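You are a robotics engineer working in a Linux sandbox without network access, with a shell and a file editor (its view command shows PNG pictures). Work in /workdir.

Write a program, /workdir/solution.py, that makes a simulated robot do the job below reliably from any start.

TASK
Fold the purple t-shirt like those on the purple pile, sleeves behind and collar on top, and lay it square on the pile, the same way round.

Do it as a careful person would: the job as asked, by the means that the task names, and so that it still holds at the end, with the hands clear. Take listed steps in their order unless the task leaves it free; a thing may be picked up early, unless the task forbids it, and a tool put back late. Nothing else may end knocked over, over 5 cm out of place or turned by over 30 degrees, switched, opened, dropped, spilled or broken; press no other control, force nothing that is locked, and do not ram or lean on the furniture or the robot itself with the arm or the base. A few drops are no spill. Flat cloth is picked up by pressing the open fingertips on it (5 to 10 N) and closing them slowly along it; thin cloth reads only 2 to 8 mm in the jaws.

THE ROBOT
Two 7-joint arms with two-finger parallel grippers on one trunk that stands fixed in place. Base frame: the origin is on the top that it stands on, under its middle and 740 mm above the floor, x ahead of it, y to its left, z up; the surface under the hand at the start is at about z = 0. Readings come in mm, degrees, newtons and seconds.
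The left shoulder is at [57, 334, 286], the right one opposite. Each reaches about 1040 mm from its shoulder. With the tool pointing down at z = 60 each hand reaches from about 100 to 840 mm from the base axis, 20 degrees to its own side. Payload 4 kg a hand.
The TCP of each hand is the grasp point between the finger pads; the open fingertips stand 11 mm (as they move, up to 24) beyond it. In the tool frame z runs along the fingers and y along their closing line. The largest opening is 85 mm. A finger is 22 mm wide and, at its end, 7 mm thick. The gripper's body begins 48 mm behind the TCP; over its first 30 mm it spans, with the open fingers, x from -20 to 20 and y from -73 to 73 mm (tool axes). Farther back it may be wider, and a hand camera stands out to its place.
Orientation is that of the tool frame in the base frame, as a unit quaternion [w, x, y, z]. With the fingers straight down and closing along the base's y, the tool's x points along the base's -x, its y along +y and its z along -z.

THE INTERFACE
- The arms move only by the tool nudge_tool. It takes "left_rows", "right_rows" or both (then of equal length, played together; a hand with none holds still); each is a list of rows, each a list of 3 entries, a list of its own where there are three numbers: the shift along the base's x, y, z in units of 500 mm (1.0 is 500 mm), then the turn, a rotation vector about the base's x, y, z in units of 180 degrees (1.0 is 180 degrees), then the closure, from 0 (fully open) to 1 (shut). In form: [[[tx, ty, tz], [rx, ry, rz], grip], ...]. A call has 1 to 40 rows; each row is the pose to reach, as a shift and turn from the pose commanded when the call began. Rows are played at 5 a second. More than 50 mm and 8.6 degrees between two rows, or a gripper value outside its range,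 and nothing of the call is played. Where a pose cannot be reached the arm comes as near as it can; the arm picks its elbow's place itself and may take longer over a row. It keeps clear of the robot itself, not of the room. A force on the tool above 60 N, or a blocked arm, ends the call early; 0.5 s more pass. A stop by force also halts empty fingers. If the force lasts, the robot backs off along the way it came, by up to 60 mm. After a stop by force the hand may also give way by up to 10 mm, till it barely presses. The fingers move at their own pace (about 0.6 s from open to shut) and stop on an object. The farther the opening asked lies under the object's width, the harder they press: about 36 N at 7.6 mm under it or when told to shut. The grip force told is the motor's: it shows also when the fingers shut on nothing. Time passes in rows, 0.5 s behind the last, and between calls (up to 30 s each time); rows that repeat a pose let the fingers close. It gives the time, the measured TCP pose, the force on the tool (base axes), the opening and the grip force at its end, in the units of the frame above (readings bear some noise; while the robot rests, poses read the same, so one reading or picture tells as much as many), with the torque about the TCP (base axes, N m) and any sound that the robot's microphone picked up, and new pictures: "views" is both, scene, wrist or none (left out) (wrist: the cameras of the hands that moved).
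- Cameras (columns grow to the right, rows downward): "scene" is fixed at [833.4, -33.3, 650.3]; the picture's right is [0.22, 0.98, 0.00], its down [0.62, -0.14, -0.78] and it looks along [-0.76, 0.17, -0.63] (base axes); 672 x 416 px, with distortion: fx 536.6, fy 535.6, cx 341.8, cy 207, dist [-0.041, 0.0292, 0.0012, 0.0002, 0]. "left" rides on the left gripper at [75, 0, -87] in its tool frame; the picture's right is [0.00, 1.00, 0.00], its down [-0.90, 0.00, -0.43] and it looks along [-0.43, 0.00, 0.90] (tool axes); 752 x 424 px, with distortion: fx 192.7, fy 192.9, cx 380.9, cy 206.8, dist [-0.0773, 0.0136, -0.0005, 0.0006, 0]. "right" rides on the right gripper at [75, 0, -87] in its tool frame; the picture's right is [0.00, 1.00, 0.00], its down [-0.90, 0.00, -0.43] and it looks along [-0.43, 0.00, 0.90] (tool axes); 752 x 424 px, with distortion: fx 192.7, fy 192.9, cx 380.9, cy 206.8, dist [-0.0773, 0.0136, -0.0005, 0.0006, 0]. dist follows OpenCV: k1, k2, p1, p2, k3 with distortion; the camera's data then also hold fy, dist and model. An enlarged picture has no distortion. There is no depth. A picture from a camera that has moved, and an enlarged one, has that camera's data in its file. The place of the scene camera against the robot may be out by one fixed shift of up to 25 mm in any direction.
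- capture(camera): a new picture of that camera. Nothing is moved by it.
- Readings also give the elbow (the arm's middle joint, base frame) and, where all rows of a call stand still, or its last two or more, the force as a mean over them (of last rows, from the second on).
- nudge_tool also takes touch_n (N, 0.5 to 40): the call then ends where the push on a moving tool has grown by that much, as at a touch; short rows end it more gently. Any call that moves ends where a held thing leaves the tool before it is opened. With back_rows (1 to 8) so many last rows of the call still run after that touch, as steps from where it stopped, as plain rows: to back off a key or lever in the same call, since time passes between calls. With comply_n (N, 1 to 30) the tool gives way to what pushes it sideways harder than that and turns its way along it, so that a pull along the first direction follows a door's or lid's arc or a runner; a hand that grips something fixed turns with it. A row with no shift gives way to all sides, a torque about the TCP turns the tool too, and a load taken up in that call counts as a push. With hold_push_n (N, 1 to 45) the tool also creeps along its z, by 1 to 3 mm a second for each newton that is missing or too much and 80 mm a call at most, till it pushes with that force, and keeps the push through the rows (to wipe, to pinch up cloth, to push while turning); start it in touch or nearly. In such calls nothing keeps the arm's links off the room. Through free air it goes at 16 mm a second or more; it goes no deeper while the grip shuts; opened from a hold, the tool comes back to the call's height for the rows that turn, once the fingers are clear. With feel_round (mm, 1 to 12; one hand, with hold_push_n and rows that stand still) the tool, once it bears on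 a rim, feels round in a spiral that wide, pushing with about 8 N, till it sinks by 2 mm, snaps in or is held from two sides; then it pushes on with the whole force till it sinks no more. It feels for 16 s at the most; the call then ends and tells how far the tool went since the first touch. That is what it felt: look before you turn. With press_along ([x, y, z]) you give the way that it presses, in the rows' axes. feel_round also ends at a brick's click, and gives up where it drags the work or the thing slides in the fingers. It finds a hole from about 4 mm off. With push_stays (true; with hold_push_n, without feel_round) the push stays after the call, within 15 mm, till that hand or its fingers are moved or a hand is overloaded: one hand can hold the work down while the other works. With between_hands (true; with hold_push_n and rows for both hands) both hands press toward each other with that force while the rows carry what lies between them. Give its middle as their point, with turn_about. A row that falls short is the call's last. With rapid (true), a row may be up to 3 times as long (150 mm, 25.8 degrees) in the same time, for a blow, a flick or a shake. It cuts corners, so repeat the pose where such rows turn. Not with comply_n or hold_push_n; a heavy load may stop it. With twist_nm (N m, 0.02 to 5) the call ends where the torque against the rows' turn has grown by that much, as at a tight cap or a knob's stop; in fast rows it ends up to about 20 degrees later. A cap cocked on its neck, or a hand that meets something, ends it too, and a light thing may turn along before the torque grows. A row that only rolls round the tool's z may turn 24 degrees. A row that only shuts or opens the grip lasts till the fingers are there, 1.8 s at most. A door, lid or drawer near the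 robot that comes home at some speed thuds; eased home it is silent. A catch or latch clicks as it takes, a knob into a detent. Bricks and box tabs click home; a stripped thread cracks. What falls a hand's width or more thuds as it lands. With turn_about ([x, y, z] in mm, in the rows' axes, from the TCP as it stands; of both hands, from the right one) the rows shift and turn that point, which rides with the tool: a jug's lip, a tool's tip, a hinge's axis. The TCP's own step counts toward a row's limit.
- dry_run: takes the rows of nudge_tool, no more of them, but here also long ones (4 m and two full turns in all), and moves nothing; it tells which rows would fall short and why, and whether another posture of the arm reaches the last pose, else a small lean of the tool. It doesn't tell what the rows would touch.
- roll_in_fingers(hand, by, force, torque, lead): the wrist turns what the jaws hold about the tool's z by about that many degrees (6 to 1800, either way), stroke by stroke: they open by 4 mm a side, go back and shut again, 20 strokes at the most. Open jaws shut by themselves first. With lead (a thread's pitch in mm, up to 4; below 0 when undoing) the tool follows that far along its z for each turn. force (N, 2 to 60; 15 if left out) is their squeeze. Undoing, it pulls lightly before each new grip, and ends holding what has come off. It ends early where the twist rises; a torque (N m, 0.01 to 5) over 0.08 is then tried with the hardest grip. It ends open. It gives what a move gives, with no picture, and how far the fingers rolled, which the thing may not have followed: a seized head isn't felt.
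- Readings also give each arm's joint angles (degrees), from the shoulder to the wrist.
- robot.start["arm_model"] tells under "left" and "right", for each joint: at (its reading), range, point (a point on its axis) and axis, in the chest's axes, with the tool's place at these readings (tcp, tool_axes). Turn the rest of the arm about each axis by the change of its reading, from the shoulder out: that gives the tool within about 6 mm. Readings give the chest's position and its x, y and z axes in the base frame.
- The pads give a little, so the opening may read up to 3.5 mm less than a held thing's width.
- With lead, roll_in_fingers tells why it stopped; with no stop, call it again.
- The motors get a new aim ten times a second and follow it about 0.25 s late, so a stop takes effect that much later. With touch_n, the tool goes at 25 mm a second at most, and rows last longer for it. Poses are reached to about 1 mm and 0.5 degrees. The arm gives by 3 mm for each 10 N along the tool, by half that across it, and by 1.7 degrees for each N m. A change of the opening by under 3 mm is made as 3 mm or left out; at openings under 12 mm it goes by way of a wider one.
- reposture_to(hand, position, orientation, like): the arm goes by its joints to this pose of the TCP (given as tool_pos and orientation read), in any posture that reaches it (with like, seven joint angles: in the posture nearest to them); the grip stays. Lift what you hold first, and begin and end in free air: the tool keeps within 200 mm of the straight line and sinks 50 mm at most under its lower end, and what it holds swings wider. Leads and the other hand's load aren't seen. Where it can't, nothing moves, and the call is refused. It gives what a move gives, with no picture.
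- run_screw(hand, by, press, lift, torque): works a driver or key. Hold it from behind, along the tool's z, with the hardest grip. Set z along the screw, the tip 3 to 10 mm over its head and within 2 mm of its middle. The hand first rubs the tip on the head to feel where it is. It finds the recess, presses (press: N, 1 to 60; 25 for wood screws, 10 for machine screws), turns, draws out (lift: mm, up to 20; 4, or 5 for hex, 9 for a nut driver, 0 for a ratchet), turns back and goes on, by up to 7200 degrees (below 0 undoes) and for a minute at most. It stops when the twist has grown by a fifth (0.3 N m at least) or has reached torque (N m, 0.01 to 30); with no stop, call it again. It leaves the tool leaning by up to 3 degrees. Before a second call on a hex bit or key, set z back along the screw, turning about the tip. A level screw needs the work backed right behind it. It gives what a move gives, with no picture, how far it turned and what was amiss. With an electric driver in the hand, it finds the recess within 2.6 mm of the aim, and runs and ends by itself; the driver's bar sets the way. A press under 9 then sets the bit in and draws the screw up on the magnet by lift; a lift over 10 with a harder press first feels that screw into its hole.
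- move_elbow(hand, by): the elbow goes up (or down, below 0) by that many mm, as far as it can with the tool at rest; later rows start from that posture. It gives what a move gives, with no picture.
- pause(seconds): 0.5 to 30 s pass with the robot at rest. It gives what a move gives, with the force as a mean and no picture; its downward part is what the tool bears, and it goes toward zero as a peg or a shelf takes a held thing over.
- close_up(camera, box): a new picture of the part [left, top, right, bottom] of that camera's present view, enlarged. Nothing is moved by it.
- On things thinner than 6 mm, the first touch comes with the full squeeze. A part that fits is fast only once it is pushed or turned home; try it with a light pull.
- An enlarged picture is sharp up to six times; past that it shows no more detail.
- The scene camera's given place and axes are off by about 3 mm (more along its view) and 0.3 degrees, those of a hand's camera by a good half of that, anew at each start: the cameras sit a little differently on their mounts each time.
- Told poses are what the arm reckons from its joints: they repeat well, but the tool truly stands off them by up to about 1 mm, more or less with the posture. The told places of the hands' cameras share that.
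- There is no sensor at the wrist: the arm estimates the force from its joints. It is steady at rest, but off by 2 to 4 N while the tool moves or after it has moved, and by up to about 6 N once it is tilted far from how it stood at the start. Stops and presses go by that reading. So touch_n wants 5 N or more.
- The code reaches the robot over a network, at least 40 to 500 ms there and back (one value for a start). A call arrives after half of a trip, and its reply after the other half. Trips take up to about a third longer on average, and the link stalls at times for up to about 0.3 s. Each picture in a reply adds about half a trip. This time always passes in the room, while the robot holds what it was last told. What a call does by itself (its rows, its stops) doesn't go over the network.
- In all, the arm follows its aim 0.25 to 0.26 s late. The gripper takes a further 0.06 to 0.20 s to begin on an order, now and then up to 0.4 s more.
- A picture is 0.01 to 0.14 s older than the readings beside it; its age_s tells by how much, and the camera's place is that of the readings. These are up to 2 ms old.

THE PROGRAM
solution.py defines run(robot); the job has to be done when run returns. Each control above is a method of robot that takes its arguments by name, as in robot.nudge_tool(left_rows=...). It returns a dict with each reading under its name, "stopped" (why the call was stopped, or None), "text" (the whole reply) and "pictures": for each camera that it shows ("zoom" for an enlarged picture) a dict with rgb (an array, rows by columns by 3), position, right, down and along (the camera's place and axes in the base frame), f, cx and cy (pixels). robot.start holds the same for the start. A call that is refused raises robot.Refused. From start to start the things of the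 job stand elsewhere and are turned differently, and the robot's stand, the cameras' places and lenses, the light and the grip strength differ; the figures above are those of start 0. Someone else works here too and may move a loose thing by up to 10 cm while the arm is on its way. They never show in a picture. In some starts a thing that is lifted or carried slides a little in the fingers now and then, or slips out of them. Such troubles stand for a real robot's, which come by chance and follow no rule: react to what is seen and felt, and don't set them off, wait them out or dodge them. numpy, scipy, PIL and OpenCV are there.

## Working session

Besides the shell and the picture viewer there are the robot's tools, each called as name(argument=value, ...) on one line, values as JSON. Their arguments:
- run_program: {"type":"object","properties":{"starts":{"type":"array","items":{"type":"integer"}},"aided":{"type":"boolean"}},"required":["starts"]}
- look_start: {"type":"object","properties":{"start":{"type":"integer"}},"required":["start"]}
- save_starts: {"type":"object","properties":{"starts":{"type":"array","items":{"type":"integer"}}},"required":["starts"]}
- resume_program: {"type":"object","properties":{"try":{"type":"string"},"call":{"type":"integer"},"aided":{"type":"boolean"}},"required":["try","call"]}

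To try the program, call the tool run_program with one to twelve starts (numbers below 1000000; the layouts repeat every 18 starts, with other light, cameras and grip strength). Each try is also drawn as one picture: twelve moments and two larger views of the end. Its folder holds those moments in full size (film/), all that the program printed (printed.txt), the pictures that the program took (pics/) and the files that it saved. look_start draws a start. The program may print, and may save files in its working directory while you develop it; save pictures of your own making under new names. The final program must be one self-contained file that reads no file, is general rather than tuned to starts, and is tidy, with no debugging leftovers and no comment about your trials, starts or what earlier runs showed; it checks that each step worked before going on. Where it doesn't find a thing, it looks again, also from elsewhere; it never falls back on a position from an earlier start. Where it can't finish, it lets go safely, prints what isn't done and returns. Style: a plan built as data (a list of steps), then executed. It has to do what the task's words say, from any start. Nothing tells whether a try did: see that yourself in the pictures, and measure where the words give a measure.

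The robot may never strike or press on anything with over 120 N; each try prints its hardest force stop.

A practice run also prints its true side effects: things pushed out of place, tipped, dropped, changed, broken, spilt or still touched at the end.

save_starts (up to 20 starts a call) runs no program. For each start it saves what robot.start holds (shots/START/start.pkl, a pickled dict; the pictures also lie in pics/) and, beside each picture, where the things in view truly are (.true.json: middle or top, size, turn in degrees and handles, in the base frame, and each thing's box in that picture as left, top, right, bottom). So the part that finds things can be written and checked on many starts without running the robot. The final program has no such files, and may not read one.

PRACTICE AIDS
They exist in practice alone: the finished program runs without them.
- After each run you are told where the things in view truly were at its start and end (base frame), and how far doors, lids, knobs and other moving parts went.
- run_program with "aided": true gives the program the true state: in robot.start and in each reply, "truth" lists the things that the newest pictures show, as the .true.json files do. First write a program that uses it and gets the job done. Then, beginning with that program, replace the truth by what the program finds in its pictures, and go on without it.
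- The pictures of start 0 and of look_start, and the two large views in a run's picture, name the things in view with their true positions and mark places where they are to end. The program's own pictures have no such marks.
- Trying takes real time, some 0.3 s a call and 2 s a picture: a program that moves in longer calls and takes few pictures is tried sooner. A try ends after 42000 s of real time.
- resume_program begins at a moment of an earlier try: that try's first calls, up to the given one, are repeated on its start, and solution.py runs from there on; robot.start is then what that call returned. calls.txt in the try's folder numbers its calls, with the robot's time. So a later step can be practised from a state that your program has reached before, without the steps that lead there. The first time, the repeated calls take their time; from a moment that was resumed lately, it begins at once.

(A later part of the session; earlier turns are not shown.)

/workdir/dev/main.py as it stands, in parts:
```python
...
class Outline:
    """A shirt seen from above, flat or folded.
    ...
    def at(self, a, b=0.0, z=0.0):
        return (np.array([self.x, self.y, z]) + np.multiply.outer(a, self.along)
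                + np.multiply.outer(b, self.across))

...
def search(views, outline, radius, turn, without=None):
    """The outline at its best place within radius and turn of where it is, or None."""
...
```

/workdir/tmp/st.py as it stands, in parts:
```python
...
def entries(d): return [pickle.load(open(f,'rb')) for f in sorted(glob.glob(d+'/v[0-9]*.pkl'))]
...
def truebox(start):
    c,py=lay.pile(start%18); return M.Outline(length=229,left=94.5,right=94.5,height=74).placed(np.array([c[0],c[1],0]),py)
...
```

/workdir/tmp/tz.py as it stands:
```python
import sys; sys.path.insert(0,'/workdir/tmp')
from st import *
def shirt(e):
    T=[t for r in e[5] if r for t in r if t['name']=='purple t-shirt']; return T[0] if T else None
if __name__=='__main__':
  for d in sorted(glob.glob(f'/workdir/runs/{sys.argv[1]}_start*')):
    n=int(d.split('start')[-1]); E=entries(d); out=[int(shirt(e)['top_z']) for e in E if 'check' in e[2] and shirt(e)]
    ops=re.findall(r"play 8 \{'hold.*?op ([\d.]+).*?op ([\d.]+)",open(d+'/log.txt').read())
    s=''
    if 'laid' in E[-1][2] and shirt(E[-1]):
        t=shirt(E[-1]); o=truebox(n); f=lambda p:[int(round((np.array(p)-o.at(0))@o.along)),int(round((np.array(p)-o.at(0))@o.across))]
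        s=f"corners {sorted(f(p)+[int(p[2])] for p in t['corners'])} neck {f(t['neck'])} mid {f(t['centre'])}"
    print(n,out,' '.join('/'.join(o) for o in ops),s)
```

```bash
cd /workdir; ls runs | tail -30; cat dev/log.py; for d in runs/011*; do echo "== $d"; cat $d/printed.txt | head -10; done
```

```text
009_start29
009_start31
009_start32
009_start33
009_start34
009_start35
010_start18
010_start20
010_start22
010_start23
010_start26
010_start27
010_start29
010_start31
010_start32
010_start33
010_start34
010_start35
011_start37
011_start39
011_start40
011_start41
011_start42
011_start43
011_start44
011_start46
011_start47
011_start48
011_start50
011_start53


# ---- dev: log what is seen and felt
import pickle, time
run_plan = run
def run(robot):
    t0=time.time(); dump=[]; log=open('log.txt','w'); stage=['']
    def L(*a): print(round(time.time()-t0),*a,file=log,flush=True)
    def O(o): return None if o is None else ' '.join(f'{k}={v:.1f}' for k,v in vars(o).items() if v is not None)
    truth=[None]; cap0=robot.capture
    class Spy:
        def __getattr__(s,k): return getattr(robot,k)
        def capture(s,**k):
            r=cap0(**k); truth.append(r.get('truth')); return r
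    views0=Arms.views
    def views(s,hands=HANDS,hiding=()):
        v=views0(s,hands,hiding); L('  views',len(dump),list(hands))
        if stage[0] in ('is_on_pile','square_up') and jobs[0].pile:
            p=v[0].picture; P=jobs[0].pile; d=np.array([P.at(a,b,70) for a in (-35,255) for b in (-125,125)])-p['position']
            u=np.stack([d@p['right'],d@p['down']],1)/(d@p['along'])[:,None]*p['f']+(p['cx'],p['cy'])
            try: pickle.dump(robot.close_up(camera='left',box=[int(x) for x in (*np.maximum(u.min(0),0),*np.minimum(u.max(0),(751,423)))])['pictures']['zoom'],open(f'z{len(dump):02d}.pkl','wb'))
            except Exception as e: L('zoom',e)
        pickle.dump(([x.picture for x in v],{k:x for k,x in s.reply.items() if k!='pictures'},stage[0],vars(jobs[0].shirt) if jobs[0].shirt else None,vars(jobs[0].pile) if jobs[0].pile else None,truth[-len(v):]),open(f'v{len(dump):02d}.pkl','wb')); dump.append(0); return v
    Arms.views=views
    play0=Arms.play
    def play(s,ways,**options):
        c=s.reply['clock']
        try: return play0(s,ways,**options)
        finally:
            r=s.reply; n=len(next(iter(ways.values())))
            L('  play',n,options or '','t',round(r['clock'],1),'late',round(r['clock']-c-.2*n,1),r['stopped'] or '',*[f"{h[0]} {np.round(w[-1]).astype(int).tolist()} err {np.round(s.measured(h)[:3]-w[-1][:3],1).tolist()} op {s.opening(h)} F {np.round(r[h+'_wrist_force']).astype(int).tolist()}" for h,w in ways.items()])
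    Arms.play=play
    jobs=[]; init0=Job.__init__
    def init(s,r): init0(s,r); jobs.append(s)
    Job.__init__=init
    def wrap(f):
        if f is None: return None
        def g(job,*a):
            stage[0]=f.__name__+str(a or ''); L(stage[0])
            try: return f(job,*a)
            except Exception as e: L('  EXC',repr(e)); raise
            finally: L('  => shirt',O(job.shirt),'| pile',O(job.pile))
        return g
    PLAN[:]=[replace(s,**{k:wrap(v) for k,v in vars(s).items() if callable(v)}) for s in PLAN]
    run_plan(Spy())
    print('end',O(jobs[0].shirt),'real',round(time.time()-t0))
== runs/011_start37
The shirt lies folded on the pile.
end x=246.8 y=357.4 heading=17.5 length=219.6 left=96.9 right=97.3 height=79.0 real 5223
== runs/011_start39
The shirt lies folded on the pile.
end x=262.6 y=509.1 heading=-9.0 length=220.3 left=90.0 right=91.0 height=81.0 real 5566
== runs/011_start40
The shirt lies folded on the pile.
end x=185.7 y=536.7 heading=-9.8 length=217.2 left=89.1 right=96.7 height=80.0 real 5957
== runs/011_start41
The shirt lies folded on the pile.
end x=216.9 y=503.2 heading=-28.1 length=217.4 left=81.8 right=92.2 height=85.0 real 6036
== runs/011_start42
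The shirt lies folded on the pile.
end x=179.9 y=450.3 heading=1.9 length=218.7 left=95.7 right=95.7 height=82.0 real 5668
== runs/011_start43
The shirt lies folded on the pile.
end x=266.9 y=493.7 heading=-3.5 length=220.3 left=85.2 right=97.5 height=83.0 real 5754
== runs/011_start44
The shirt lies folded on the pile.
end x=262.3 y=484.2 heading=24.4 length=217.5 left=84.7 right=93.3 height=83.0 real 5776
== runs/011_start46
The shirt lies folded on the pile.
end x=322.4 y=485.9 heading=-18.0 length=215.2 left=86.3 right=93.4 height=86.0 real 5155
== runs/011_start47
The shirt lies folded on the pile.
end x=299.6 y=436.8 heading=37.8 length=219.2 left=80.4 right=93.9 height=81.0 real 5968
== runs/011_start48
The shirt lies folded on the pile.
end x=168.2 y=445.8 heading=19.1 length=218.3 left=88.2 right=91.0 height=83.0 real 5303
== runs/011_start50
The shirt lies folded on the pile.
end x=166.1 y=434.2 heading=23.5 length=221.6 left=91.0 right=96.1 height=80.0 real 5927
== runs/011_start53
The shirt lies folded on the pile.
end x=240.8 y=327.7 heading=30.7 length=216.7 left=91.6 right=92.9 height=84.0 real 5980
```

```bash
cd /workdir; cat tmp/lz.py; cat tmp/st.py; cat tmp/lay.py
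```

```text
"""lz.py RUN STAGE [cols]: zoomed top views on the pile, and truth in the pile's frame"""
import sys,os; sys.path.insert(0,'/workdir/tmp')
from tz import *
def zoomview(d,k,e):
    f=f'{d}/z{k:02d}.pkl'
    if not os.path.exists(f): return mk(e)[0]
    p=pickle.load(open(f,'rb')); p=dict(p,fy=p.get('fy',p['f']),dist=[0]*5); return M.View(p,M.robot_balls(e[1]))
if __name__=='__main__':
  ims=[]; cols=int(sys.argv[3]) if len(sys.argv)>3 else 4
  for d in [f'/workdir/runs/{sys.argv[1]}_start{s}' for s in sys.argv[4:]] or sorted(glob.glob(f'/workdir/runs/{sys.argv[1]}_start*')):
    n=int(d.split('start')[-1]); E=entries(d); K=[k for k,e in enumerate(E) if re.search(sys.argv[2],e[2])]
    if not K: continue
    k=K[-1]; e=E[k]; o=truebox(n); ext=(-30,260,-130,130); s=0.7 if cols>3 else 0.5
    im=top([zoomview(d,k,e)],o,ext,s,78); poly(im,[(0,94.5),(229,94.5),(229,-94.5),(0,-94.5)],ext,s); cv2.putText(im,str(n),(5,18),0,0.55,(0,0,255),1); ims.append(im)
    t=shirt(e)
    if t:
        f=lambda p:[int(round((np.array(p)-o.at(0))@o.along)),int(round((np.array(p)-o.at(0))@o.across))]
        C=[f(p)+[int(p[2])] for p in t['corners']]; C.sort(key=lambda c:(c[0]>115,c[1]))
        print(n,'top',int(t['top_z']),'corners',C,'neck',f(t['neck']),'mid',f(t['centre']),'hem',[f(p) for p in t['own_corners'][:2]])
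  grid(ims,cols)
"""st.py RUN STAGE COLS [starts] : top views of the last views taken in a stage"""
import sys,pickle,glob,re; sys.path.insert(0,'/workdir/dev'); sys.path.insert(0,'/workdir/tmp')
import numpy as np, cv2, main as M, lay
from dataclasses import replace
from ov import grid
def entries(d): return [pickle.load(open(f,'rb')) for f in sorted(glob.glob(d+'/v[0-9]*.pkl'))]
def mk(e): b=M.robot_balls(e[1]); return [M.View(p,b) for p in e[0]]
def top(views,o,ext,s,z=None):
    a,b=np.meshgrid(np.arange(ext[0],ext[1],s),np.arange(ext[2],ext[3],s),indexing='ij'); P=o.at(a,b,o.height if z is None else z)
    im=np.zeros(a.shape+(3,))
    for v in views[::-1]:
        c=np.stack([v.sample(v.picture['rgb'][...,k].astype('f4'),P) for k in (2,1,0)],-1); im=np.where(np.isfinite(c),c,im)
    return im.astype('u1').copy()
def poly(im,C,ext,s,col=(0,255,0)):
    C=np.array(C,float); cv2.polylines(im,[(np.stack([C[:,1]-ext[2],C[:,0]-ext[0]],1)/s*16).astype('i4')],True,col,1,cv2.LINE_AA,4)
def truebox(start):
    c,py=lay.pile(start%18); return M.Outline(length=229,left=94.5,right=94.5,height=74).placed(np.array([c[0],c[1],0]),py)
if __name__=='__main__':
    run,stage,cols=sys.argv[1],sys.argv[2],int(sys.argv[3]); ims=[]
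    ds=[f'/workdir/runs/{run}_start{s}' for s in sys.argv[4:]] or sorted(glob.glob(f'/workdir/runs/{run}_start*'))
    for d in ds:
        n=int(d.split('start')[-1]); E=[e for e in entries(d) if re.search(stage,e[2])]
        if not E: continue
        e=E[-1]; v=mk(e); o=M.Outline(**e[3])
        if 'laid' in stage:
            o=truebox(n); ext=(-45,285,-140,140); s=0.8 if cols>3 else 0.6; im=top(v,o,ext,s); poly(im,[(0,94.5),(229,94.5),(229,-94.5),(0,-94.5)],ext,s)
        elif 'side' in stage:
            ext=(-30,490,-170,150) if 'right' in stage else (-30,490,-190,130); s=1.1 if cols>3 else 0.75; im=top(v,o,ext,s)
        else:
            o=M.search(v,o,130,30) or o; o=M.fit(v,o,('length','left','right')); ext=(-45,265,-140,140); s=0.8 if cols>3 else 0.6; im=top(v,o,ext,s); poly(im,o.corners(),ext,s)
        cv2.putText(im,str(n),(5,18),0,0.55,(0,0,255),1); ims.append(im)
    grid(ims,cols)
from clear import *
import util
def pile(i):
    for j in [i]+[k for k in range(100,120) if k%18==i]:
        T=[t for t in util.truth(j).values() if 'folded' in t['name']]
        if T: 
            t=max(T,key=lambda t:t['centre'][2]); return t['centre'],(t['yaw']-90+90)%180-90
if __name__=='__main__':
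  for i in range(18):
    S,yaw=shirt_frame(list(truth(i).values())); c,py=pile(i); P=frame(c,py)
    out=[]
    for a,z in ((-135,275),(87,78),(125,95)):
        row=[]
        for left in (14,30,45):
            tip=P(a,-76,z); best=None
            for fw in range(-35 if a>0 else 0,60):
                R=tilted(py-90,P,fw,left)
                if np.linalg.norm(tip-333.5*R.apply([0,0,1])-V(60,-330,286))<718: best=fw; break
            row.append(best)
        out.append(row)
    print(i,'neck',S(455,0)[:2].round(),'hem',S(0,0)[:2].round(),'yaw',round(yaw),'pile',c,round(py),out)
```

```bash
cd /workdir; grep -v "play\|views" runs/011_start47/log.txt; echo; grep -A200 lay_on_pile runs/011_start47/log.txt | cut -c1-260; python tmp/lz.py 011 is_on_pile 4
```

```text
0 find_shirt
92   => shirt x=137.2 y=79.5 heading=-2.1 length=449.3 height=2.0 | pile None
92 find_pile
92   => shirt x=137.2 y=79.5 heading=-2.1 length=449.3 height=2.0 | pile x=276.6 y=455.1 heading=25.0 length=227.5 left=90.0 right=90.0 height=40.0
92 measure_pile
154   => shirt x=137.2 y=79.5 heading=-2.1 length=449.3 height=2.0 | pile x=290.9 y=443.8 heading=31.1 length=218.4 left=85.6 right=89.1 height=54.0
154 fold_side('left',)
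802   => shirt x=137.2 y=79.5 heading=-2.1 length=449.3 height=2.0 | pile x=290.9 y=443.8 heading=31.1 length=218.4 left=85.6 right=89.1 height=54.0
802 side_is_folded('left',)
842   => shirt x=139.4 y=88.6 heading=-2.5 length=449.3 left=87.8 height=4.0 | pile x=290.9 y=443.8 heading=31.1 length=218.4 left=85.6 right=89.1 height=54.0
842 fold_side('right',)
1624   => shirt x=139.4 y=88.6 heading=-2.5 length=449.3 left=87.8 height=4.0 | pile x=290.9 y=443.8 heading=31.1 length=218.4 left=85.6 right=89.1 height=54.0
1624 side_is_folded('right',)
1663   => shirt x=145.4 y=77.5 heading=-2.1 length=449.3 left=91.4 right=88.9 height=4.0 | pile x=290.9 y=443.8 heading=31.1 length=218.4 left=85.6 right=89.1 height=54.0
1663 fold_in_half
2789   => shirt x=292.5 y=79.5 heading=-4.3 length=449.3 left=91.4 right=88.9 height=4.0 | pile x=290.9 y=443.8 heading=31.1 length=218.4 left=85.6 right=89.1 height=54.0
2789 is_folded_in_half
2881   => shirt x=286.0 y=77.5 heading=-2.7 length=224.1 left=94.8 right=85.5 height=10.0 | pile x=290.9 y=443.8 heading=31.1 length=218.4 left=85.6 right=89.1 height=54.0
2881 turn_round
3824   => shirt x=574.0 y=14.7 heading=180.0 length=224.1 left=94.8 right=85.5 height=10.0 | pile x=290.9 y=443.8 heading=31.1 length=218.4 left=85.6 right=89.1 height=54.0
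3824 is_turned_round
3863   => shirt x=570.9 y=18.3 heading=179.2 length=224.1 left=94.8 right=85.5 height=10.0 | pile x=290.9 y=443.8 heading=31.1 length=218.4 left=85.6 right=89.1 height=54.0
3863 lay_on_pile
5423   => shirt x=290.9 y=443.8 heading=31.1 length=218.4 left=85.6 right=89.1 height=74.0 | pile x=290.9 y=443.8 heading=31.1 length=218.4 left=85.6 right=89.1 height=54.0
5423 is_on_pile
5517   => shirt x=301.4 y=436.7 heading=38.8 length=218.7 left=79.1 right=96.7 height=81.0 | pile x=290.9 y=443.8 heading=31.1 length=218.4 left=85.6 right=89.1 height=54.0
5517 square_up
5968   => shirt x=299.6 y=436.8 heading=37.8 length=219.2 left=80.4 right=93.9 height=81.0 | pile x=290.9 y=443.8 heading=31.1 length=218.4 left=85.6 right=89.1 height=54.0
5968 is_square
5968   => shirt x=299.6 y=436.8 heading=37.8 length=219.2 left=80.4 right=93.9 height=81.0 | pile x=290.9 y=443.8 heading=31.1 length=218.4 left=85.6 right=89.1 height=54.0

3863 lay_on_pile
3875   play 2  t 180.3 late 2.5  l [412, 190, 280, 180, 0, 0, 42] err [0.2, -0.1, 0.1] op 42.5 F [2, 1, 0] r [430, -340, 220, -90, 0, 0, 42] err [-0.5, -1.1, 0.4] op 42.5 F [1, 1, -2]
3918   play 2  t 189.8 late 1.5  l [364, 92, 50, 269, 10, 0, 42] err [-0.8, 0.2, 0.1] op 42.5 F [-1, 1, -2] r [362, -59, 53, -91, 10, -14, 42] err [-0.4, -1.1, 0.3] op 42.5 F [0, 0, 1]
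3923   views 11 ['left', 'right']
3952   play 1  t 191.0 late 1.0  l [367, 92, 8, 269, 10, 0, 42] err [-0.2, 0.6, 0.2] op 42.5 F [0, 1, -1] r [368, -59, 11, -91, 10, -14, 42] err [0.2, -0.5, 0.5] op 42.5 F [0, 1, 2]
4190   play 8 {'hold_push_n': 9} t 193.2 late 0.6  l [386, 91, 8, 269, 10, 0, 0] err [0.5, -1.2, -1.6] op 7.9 F [-2, 1, 10] r [387, -59, 11, -91, 10, -14, 0] err [1.6, 2.4, -3.0] op 7.6 F [-3, 0, 6]
4450   play 11  t 196.1 late 0.7  l [486, 90, 262, 269, 0, 0, 0] err [0.8, 1.6, -4.2] op 7.2 F [0, 0, -3] r [484, -60, 262, -91, 0, -14, 0] err [-0.1, -1.4, -3.6] op 7.6 F [-2, 0, -1]
4848   play 18  t 200.4 late 0.7  l [219, 492, 279, 301, -15, 0, 0] err [-0.5, -0.0, -0.2] op 6.8 F [1, -3, -2] r [296, 363, 279, -59, -10, -36, 0] err [-0.8, 0.5, -0.4] op 7.2 F [1, 2, 0]
4882   views 12 ['left', 'right']
5217   play 13  t 204.1 late 1.1  l [415, 610, 78, 301, -35, 0, 0] err [0.1, -0.8, -0.4] op 6.8 F [1, -2, -1] r [493, 481, 78, -59, 28, -37, 0] err [0.6, 0.3, 1.7] op 6.8 F [-1, 2, 2]
5323   play 1  t 205.4 late 1.1  l [415, 610, 80, 301, -35, 0, 20] err [-0.5, -0.1, 0.1] op 20.2 F [0, -1, -2] r [493, 481, 80, -59, 28, -38, 20] err [-0.2, -0.2, 0.6] op 20.2 F [2, 1, 1]
5423   play 4  t 207.5 late 1.3  l [454, 633, 134, 301, -31, -3, 36] err [0.0, -0.4, -0.1] op 36.0 F [1, 0, -4] r [531, 505, 134, -59, 40, -36, 36] err [-0.4, 0.1, 0.1] op 36.0 F [1, 1, 0]
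5423   => shirt x=290.9 y=443.8 heading=31.1 length=218.4 left=85.6 right=89.1 height=74.0 | pile x=290.9 y=443.8 heading=31.1 length=218.4 left=85.6 right=89.1 height=54.0
5423 is_on_pile
5449   play 2  t 212.3 late 4.4  r [500, -190, 190, -59, 0, 0, 85] err [-1.1, 0.6, 0.1] op 85.3 F [0, 1, -1]
5464   play 2  t 215.6 late 1.4  r [430, -340, 220, -90, 0, 0, 85] err [0.6, 0.7, -0.6] op 85.3 F [0, 1, -1]
5472   play 2  t 217.4 late 1.4  l [454, 633, 190, 301, 0, 0, 85] err [-0.5, -0.6, -0.2] op 85.3 F [1, -1, -1]
5487   play 2  t 220.8 late 0.7  l [360, 305, 300, 240, 0, 0, 85] err [0.5, 0.8, -0.2] op 85.3 F [1, 1, -1]
5489   views 13 ['left']
5496   play 2  t 222.2 late 1.0  l [360, 305, 280, 240, 0, 0, 85] err [0.7, 0.4, -0.4] op 85.3 F [1, -1, -1]
5511   play 2  t 225.3 late 0.6  l [360, 455, 300, 240, 0, 0, 85] err [-0.6, -1.0, 0.6] op 85.3 F [2, 0, 0]
5513   views 14 ['left']
5517   => shirt x=301.4 y=436.7 heading=38.8 length=218.7 left=79.1 right=96.7 height=81.0 | pile x=290.9 y=443.8 heading=31.1 length=218.4 left=85.6 right=89.1 height=54.0
5517 square_up
5527   play 2  t 227.9 late 2.2  l [360, 455, 280, 240, 0, 0, 85] err [-0.8, -0.7, 0.0] op 85.3 F [2, 1, -1]
5564   play 2  t 231.5 late 1.0  l [392, 498, 71, 271, 0, 0, 85] err [-0.8, 0.3, 0.2] op 85.3 F [0, 0, 0]
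5674   play 5 {'hold_push_n': 8} t 233.1 late 0.6  l [392, 498, 71, 271, 0, 0, 85] err [0.9, 0.2, -13.7] op 86.0 F [0, -2, 7]
5763   play 2 {'hold_push_n': 8} t 234.1 late 0.6  l [386, 499, 57, 271, 0, 0, 85] err [3.1, -0.1, -0.1] op 86.4 F [4, -2, 8]
5859   play 2 {'hold_push_n': 8} t 235.1 late 0.6  l [382, 499, 57, 271, 1, 0, 85] err [0.9, 0.7, -0.4] op 86.8 F [5, -2, 8]
5911   play 1  t 236.2 late 0.9  l [383, 500, 137, 271, 1, 0, 85] err [-6.2, -1.1, -4.7] op 85.3 F [0, 0, -1]
5922   play 2  t 237.5 late 0.9  l [377, 499, 190, 271, 0, 0, 85] err [1.0, 0.6, 0.8] op 85.3 F [0, 1, -2]
5942   play 2  t 240.7 late 0.6  l [360, 305, 300, 240, 0, 0, 85] err [0.5, 0.7, 0.4] op 85.3 F [1, 1, 0]
5944   views 15 ['left']
5949   play 2  t 242.1 late 1.0  l [360, 305, 280, 240, 0, 0, 85] err [0.5, 0.7, -0.1] op 85.3 F [2, 0, 1]
5962   play 2  t 245.3 late 0.7  l [360, 455, 300, 240, 0, 0, 85] err [0.1, -0.2, 0.4] op 85.3 F [2, -1, 0]
5964   views 16 ['left']
5968   => shirt x=299.6 y=436.8 heading=37.8 length=219.2 left=80.4 right=93.9 height=81.0 | pile x=290.9 y=443.8 heading=31.1 length=218.4 left=85.6 right=89.1 height=54.0
5968 is_square
5968   => shirt x=299.6 y=436.8 heading=37.8 length=219.2 left=80.4 right=93.9 height=81.0 | pile x=290.9 y=443.8 heading=31.1 length=218.4 left=85.6 right=89.1 height=54.0
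37 top 94 corners [[34, -109, 67], [28, 99, 72], [224, -89, 82], [220, 91, 76]] neck [19, -3] mid [127, -1] hem [[23, -65], [20, 34]]
39 top 93 corners [[30, -98, 75], [12, 83, 82], [216, -84, 75], [213, 96, 84]] neck [13, -7] mid [126, 0] hem [[23, -45], [17, 37]]
40 top 93 corners [[26, -97, 72], [17, 103, 74], [212, -84, 84], [216, 91, 88]] neck [9, 4] mid [118, 6] hem [[15, -36], [11, 55]]
41 top 95 corners [[38, -104, 76], [22, 86, 73], [230, -77, 82], [217, 88, 87]] neck [19, -15] mid [130, -4] hem [[27, -47], [13, 42]]
42 top 93 corners [[26, -97, 71], [24, 96, 82], [220, -89, 87], [222, 98, 82]] neck [18, -5] mid [128, 2] hem [[18, -52], [20, 49]]
43 top 95 corners [[15, -86, 74], [15, 97, 70], [214, -86, 82], [217, 93, 88]] neck [11, 16] mid [124, 6] hem [[20, -49], [27, 42]]
44 top 99 corners [[46, -106, 71], [24, 87, 80], [226, -81, 85], [218, 96, 71]] neck [17, -2] mid [134, 1] hem [[32, -52], [25, 24]]
46 top 95 corners [[41, -106, 78], [18, 79, 88], [224, -84, 79], [217, 95, 84]] neck [20, -10] mid [131, -3] hem [[29, -54], [19, 38]]
47 top 95 corners [[48, -106, 75], [17, 83, 73], [237, -75, 89], [218, 90, 82]] neck [25, -19] mid [132, -2] hem [[37, -59], [14, 41]]
48 top 95 corners [[31, -102, 72], [17, 85, 77], [224, -87, 82], [211, 92, 78]] neck [13, -12] mid [125, -3] hem [[23, -48], [19, 32]]
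50 top 93 corners [[34, -99, 63], [22, 94, 60], [224, -86, 86], [224, 87, 80]] neck [18, 0] mid [127, 2] hem [[24, -59], [14, 45]]
53 top 98 corners [[35, -100, 60], [27, 93, 80], [224, -86, 89], [221, 89, 74]] neck [22, -8] mid [131, -1] hem [[25, -54], [18, 39]]
```

```bash
cd /workdir; for d in runs/011*; do echo "== $d"; grep -c . $d/log.txt; grep "EXC\|left the\|stopp" $d/log.txt | cut -c1-200; grep -v "play\|views\|=>" $d/log.txt | awk '{printf "%s ", $2}'; echo; done; python tmp/st.py 011 is_folded_in_half 4
```

```text
== runs/011_start37
106
find_shirt find_pile measure_pile fold_side('left',) side_is_folded('left',) fold_side('right',) side_is_folded('right',) fold_in_half is_folded_in_half turn_round is_turned_round lay_on_pile is_on_pile square_up is_square 
== runs/011_start39
119
3461   play 1  t 166.9 late 0.8 stopped in row 2 (left hand): the held thing left the tool; the commanded pose is now the measured one l [463, 10, 75, 215, 0, 0, 85] err [-1.0, 0.1, -4.5] op 85.2 F [-
find_shirt find_pile measure_pile fold_side('left',) side_is_folded('left',) fold_side('right',) side_is_folded('right',) fold_in_half is_folded_in_half turn_round is_turned_round lay_on_pile is_on_pile square_up is_square 
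== runs/011_start40
119
3546   play 1  t 174.0 late 0.9 stopped in row 2 (left hand): the held thing left the tool; the commanded pose is now the measured one l [463, 10, 75, 215, 0, 0, 85] err [-1.1, 0.4, -3.9] op 85.1 F [2
find_shirt find_pile measure_pile fold_side('left',) side_is_folded('left',) fold_side('right',) side_is_folded('right',) fold_in_half is_folded_in_half turn_round is_turned_round lay_on_pile is_on_pile square_up is_square 
== runs/011_start41
119
3760   play 1  t 161.6 late 0.8 stopped in row 2 (left hand): the held thing left the tool; the commanded pose is now the measured one l [463, 10, 73, 215, 0, 0, 85] err [-1.7, 0.6, -5.7] op 85.3 F [0
find_shirt find_pile measure_pile fold_side('left',) side_is_folded('left',) fold_side('right',) side_is_folded('right',) fold_in_half is_folded_in_half turn_round is_turned_round lay_on_pile is_on_pile square_up is_square 
== runs/011_start42
119
3590   play 1  t 165.8 late 0.8 stopped in row 2 (left hand): the held thing left the tool; the commanded pose is now the measured one l [464, 11, 74, 215, 0, 0, 85] err [-2.1, -0.5, -4.8] op 85.1 F [
find_shirt find_pile measure_pile fold_side('left',) side_is_folded('left',) fold_side('right',) side_is_folded('right',) fold_in_half is_folded_in_half turn_round is_turned_round lay_on_pile is_on_pile square_up is_square 
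== runs/011_start43
119
3605   play 1  t 177.8 late 1.0 stopped in row 2 (left hand): the held thing left the tool; the commanded pose is now the measured one l [463, 10, 74, 214, 0, 0, 85] err [-0.9, 0.2, -4.4] op 85.2 F [-
find_shirt find_pile measure_pile fold_side('left',) side_is_folded('left',) fold_side('right',) side_is_folded('right',) fold_in_half is_folded_in_half turn_round is_turned_round lay_on_pile is_on_pile square_up is_square 
== runs/011_start44
118
find_shirt find_pile measure_pile fold_side('left',) side_is_folded('left',) fold_side('right',) side_is_folded('right',) fold_in_half is_folded_in_half turn_round is_turned_round lay_on_pile is_on_pile square_up is_square 
== runs/011_start46
107
3427   play 1  t 163.3 late 0.8 stopped in row 2 (left hand): the held thing left the tool; the commanded pose is now the measured one l [463, 9, 73, 215, 0, 0, 85] err [-1.8, -0.0, -4.7] op 85.2 F [0
find_shirt find_pile measure_pile fold_side('left',) side_is_folded('left',) fold_side('right',) side_is_folded('right',) fold_in_half is_folded_in_half turn_round is_turned_round lay_on_pile is_on_pile square_up is_square 
== runs/011_start47
119
3815   play 1  t 169.5 late 0.7 stopped in row 2 (left hand): the held thing left the tool; the commanded pose is now the measured one l [463, 11, 74, 215, -1, 0, 85] err [-1.3, -1.0, -4.6] op 85.3 F 
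find_shirt find_pile measure_pile fold_side('left',) side_is_folded('left',) fold_side('right',) side_is_folded('right',) fold_in_half is_folded_in_half turn_round is_turned_round lay_on_pile is_on_pile square_up is_square 
== runs/011_start48
107
3519   play 1  t 174.6 late 0.8 stopped in row 2 (left hand): the held thing left the tool; the commanded pose is now the measured one l [462, 11, 75, 215, 0, 0, 85] err [-0.8, -0.2, -4.5] op 84.9 F [
find_shirt find_pile measure_pile fold_side('left',) side_is_folded('left',) fold_side('right',) side_is_folded('right',) fold_in_half is_folded_in_half turn_round is_turned_round lay_on_pile is_on_pile square_up is_square 
== runs/011_start50
119
3819   play 1  t 181.1 late 0.9 stopped in row 2 (left hand): the held thing left the tool; the commanded pose is now the measured one l [464, 8, 74, 215, 0, 0, 85] err [-1.6, 1.6, -4.3] op 84.8 F [-1
find_shirt find_pile measure_pile fold_side('left',) side_is_folded('left',) fold_side('right',) side_is_folded('right',) fold_in_half is_folded_in_half turn_round is_turned_round lay_on_pile is_on_pile square_up is_square 
== runs/011_start53
118
find_shirt find_pile measure_pile fold_side('left',) side_is_folded('left',) fold_side('right',) side_is_folded('right',) fold_in_half is_folded_in_half turn_round is_turned_round lay_on_pile is_on_pile square_up is_square 
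```

View /workdir/tmp/m.png

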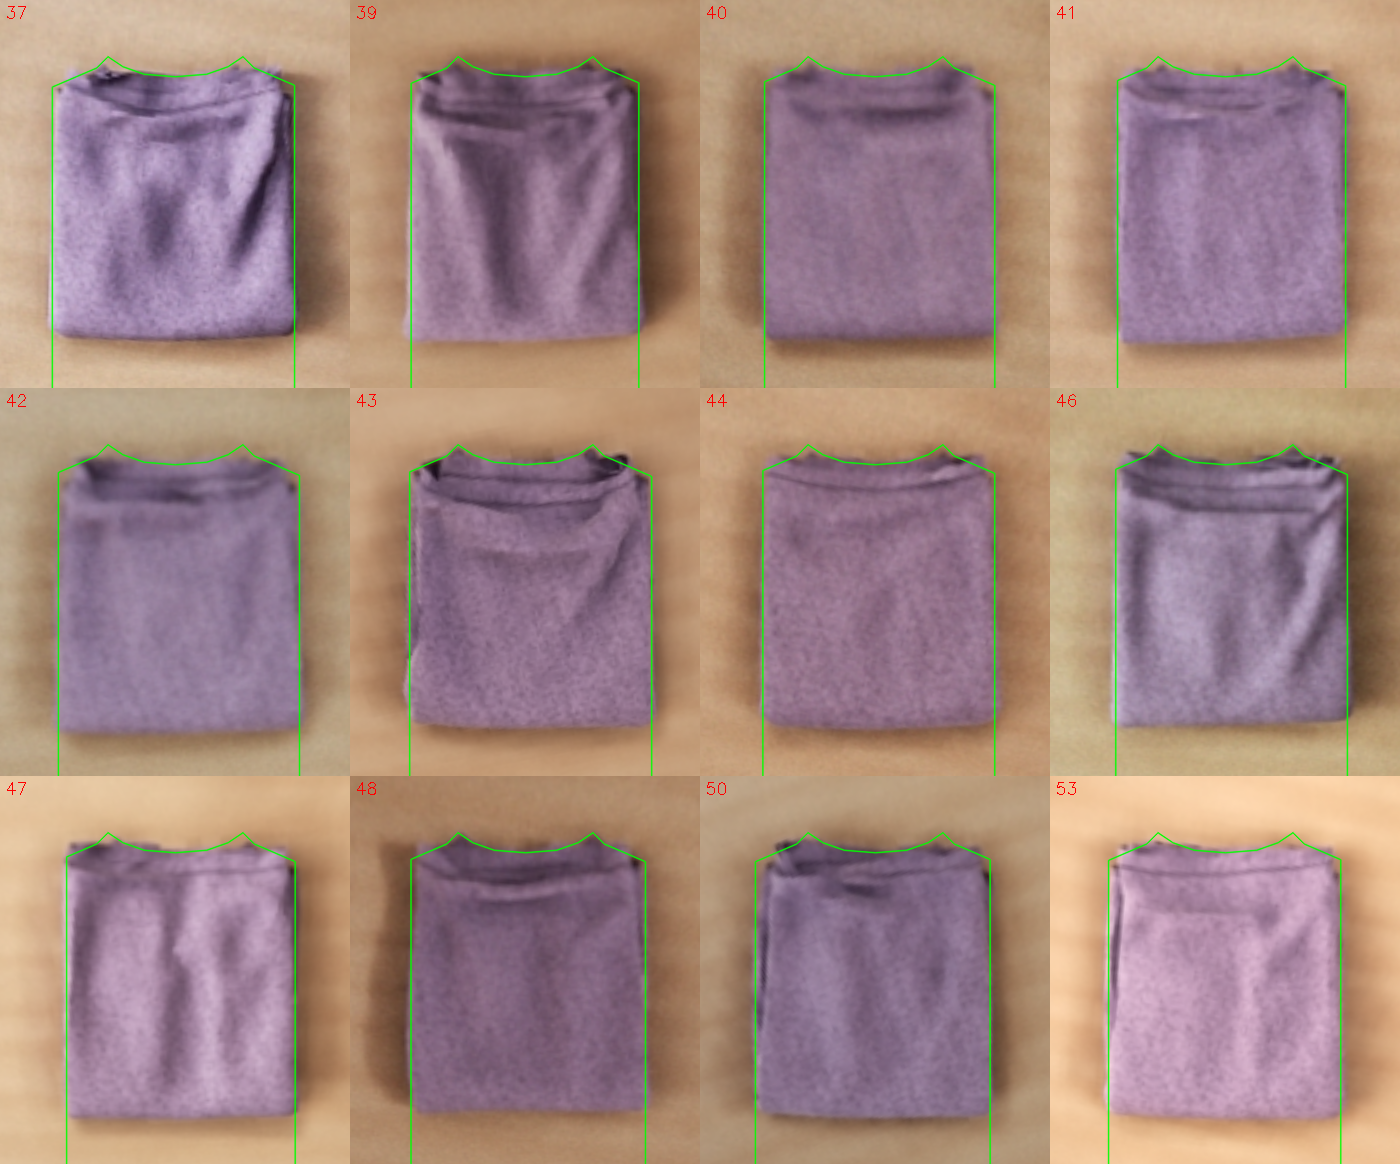

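```bash
cd /workdir; cat tmp/tz.py | head -30; cat > tmp/skew.py <<'E'
import sys,os; sys.path.insert(0,'/workdir/tmp')
from tz import *
import ast
for d in sorted(glob.glob(f'/workdir/runs/{sys.argv[1]}_start*')):
    n=int(d.split('start')[-1]); E=entries(d); K=[k for k,e in enumerate(E) if re.search('is_on_pile',e[2])]
    if not K: continue
    e=E[K[-1]]; o=truebox(n); P=M.Outline(**e[4]); t=shirt(e)
    L=open(d+'/log.txt').read().split('lay_on_pile')[-1].split('is_on_pile')[0].split('\n')
    hang=[l for l in L if 'play 18' in l][0]; end=[l for l in L if 'play 13' in l][0]
    g=lambda l,h:ast.literal_eval(re.search(' '+h+r' (\[.*?\])',l).group(1))
    f=lambda p:np.array([(np.array(p)-P.at(0,P.centre_line))@P.along,(np.array(p)-P.at(0,P.centre_line))@P.across])
    C=sorted([f(p) for p in t['corners']],key=lambda c:(c[0]>115,c[1]))
    sk_side=np.degrees(np.arctan2((C[2][1]+C[3][1]-C[0][1]-C[1][1])/2,190)); sk_fold=np.degrees(np.arctan2(C[2][0]-C[3][0],175))
    print(n,'dhead %.1f'%(P.heading-o.heading),'head %d'%P.heading,'dmid',(np.array([(P.middle-o.middle)@o.along,(P.middle-o.middle)@o.across])).round(1),'hang L',g(hang,'l')[4:6],'R',g(hang,'r')[4:6],'end L',g(end,'l')[4:6],'R',g(end,'r')[4:6],'neck',f(t['neck']).round(),'foldb %.0f colb %.0f'%((C[2][1]+C[3][1])/2,(C[0][1]+C[1][1])/2),'sk_side %.1f sk_fold %.1f'%(sk_side,sk_fold),'w %.0f %.0f'%(C[1][1]-C[0][1],C[3][1]-C[2][1]))
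E
python tmp/skew.py 011
```

```text
import sys; sys.path.insert(0,'/workdir/tmp')
from st import *
def shirt(e):
    T=[t for r in e[5] if r for t in r if t['name']=='purple t-shirt']; return T[0] if T else None
if __name__=='__main__':
  for d in sorted(glob.glob(f'/workdir/runs/{sys.argv[1]}_start*')):
    n=int(d.split('start')[-1]); E=entries(d); out=[int(shirt(e)['top_z']) for e in E if 'check' in e[2] and shirt(e)]
    ops=re.findall(r"play 8 \{'hold.*?op ([\d.]+).*?op ([\d.]+)",open(d+'/log.txt').read())
    s=''
    if 'laid' in E[-1][2] and shirt(E[-1]):
        t=shirt(E[-1]); o=truebox(n); f=lambda p:[int(round((np.array(p)-o.at(0))@o.along)),int(round((np.array(p)-o.at(0))@o.across))]
        s=f"corners {sorted(f(p)+[int(p[2])] for p in t['corners'])} neck {f(t['neck'])} mid {f(t['centre'])}"
    print(n,out,' '.join('/'.join(o) for o in ops),s)
37 dhead 0.8 head 16 dmid [ 1.8 -1.8] hang L [-15, 0] R [-15, -14] end L [-35, 0] R [-19, -42] neck [13.  0.] foldb 1 colb -2 sk_side 1.1 sk_fold 0.8 w 208 179
39 dhead 1.1 head -10 dmid [ 0.5 -0.8] hang L [-15, 0] R [-14, -25] end L [-35, 0] R [-34, -35] neck [ 7. -5.] foldb 5 colb -5 sk_side 3.0 sk_fold -0.0 w 181 179
40 dhead 1.3 head -9 dmid [-4.3  1.5] hang L [-15, 0] R [-15, -25] end L [-35, 0] R [-35, -30] neck [7. 5.] foldb -0 colb 4 sk_side -1.2 sk_fold -2.5 w 200 175
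41 dhead 0.6 head -32 dmid [-0.9 -2.6] hang L [-15, 0] R [-17, -22] end L [-35, 0] R [-35, -14] neck [ 15. -12.] foldb 7 colb -6 sk_side 3.9 sk_fold 3.6 w 191 165
42 dhead 1.0 head 0 dmid [-1.  -3.5] hang L [-15, 0] R [-15, -14] end L [-35, 0] R [-33, -31] neck [14.  0.] foldb 6 colb 4 sk_side 0.5 sk_fold -1.7 w 193 187
43 dhead 1.1 head -1 dmid [1.4 1.2] hang L [-15, 0] R [-13, -22] end L [-35, 0] R [-26, -40] neck [ 5. 16.] foldb 1 colb 6 sk_side -1.6 sk_fold -2.0 w 183 179
44 dhead 0.7 head 21 dmid [-2.3 -2.8] hang L [-15, 0] R [-12, -32] end L [-35, 0] R [15, -45] neck [15.  2.] foldb 9 colb -5 sk_side 4.3 sk_fold 1.9 w 193 178
46 dhead 0.9 head -21 dmid [ 3.2 -1.8] hang L [-15, 0] R [-15, -23] end L [-35, 0] R [-34, -25] neck [12. -7.] foldb 6 colb -11 sk_side 4.9 sk_fold 1.3 w 185 180
47 dhead 1.1 head 31 dmid [-1.1  1.4] hang L [-15, 0] R [-10, -36] end L [-35, 0] R [28, -37] neck [ 21. -19.] foldb 4 colb -11 sk_side 4.5 sk_fold 5.1 w 189 166
48 dhead 1.4 head 16 dmid [-0.1 -2.8] hang L [-15, 0] R [-14, -18] end L [-35, 0] R [-16, -43] neck [ 9. -7.] foldb 3 colb -3 sk_side 1.9 sk_fold 2.8 w 187 180
50 dhead 0.6 head 20 dmid [-0.1 -0.5] hang L [-15, 0] R [-14, -18] end L [-35, 0] R [-12, -44] neck [13.  2.] foldb 0 colb -1 sk_side 0.4 sk_fold -0.5 w 194 172
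53 dhead 1.4 head 29 dmid [-0.9 -4.4] hang L [-15, 0] R [-15, -14] end L [-35, 0] R [-6, -42] neck [17. -1.] foldb 3 colb 3 sk_side 0.1 sk_fold -0.2 w 194 174
```

```bash
cd /workdir; python tmp/st.py 011 "side_is_folded..right" 6; cp tmp/m.png tmp/m1.png; python tmp/lz.py 011 is_on_pile 4 >/dev/null
```

```text
(no output)
```

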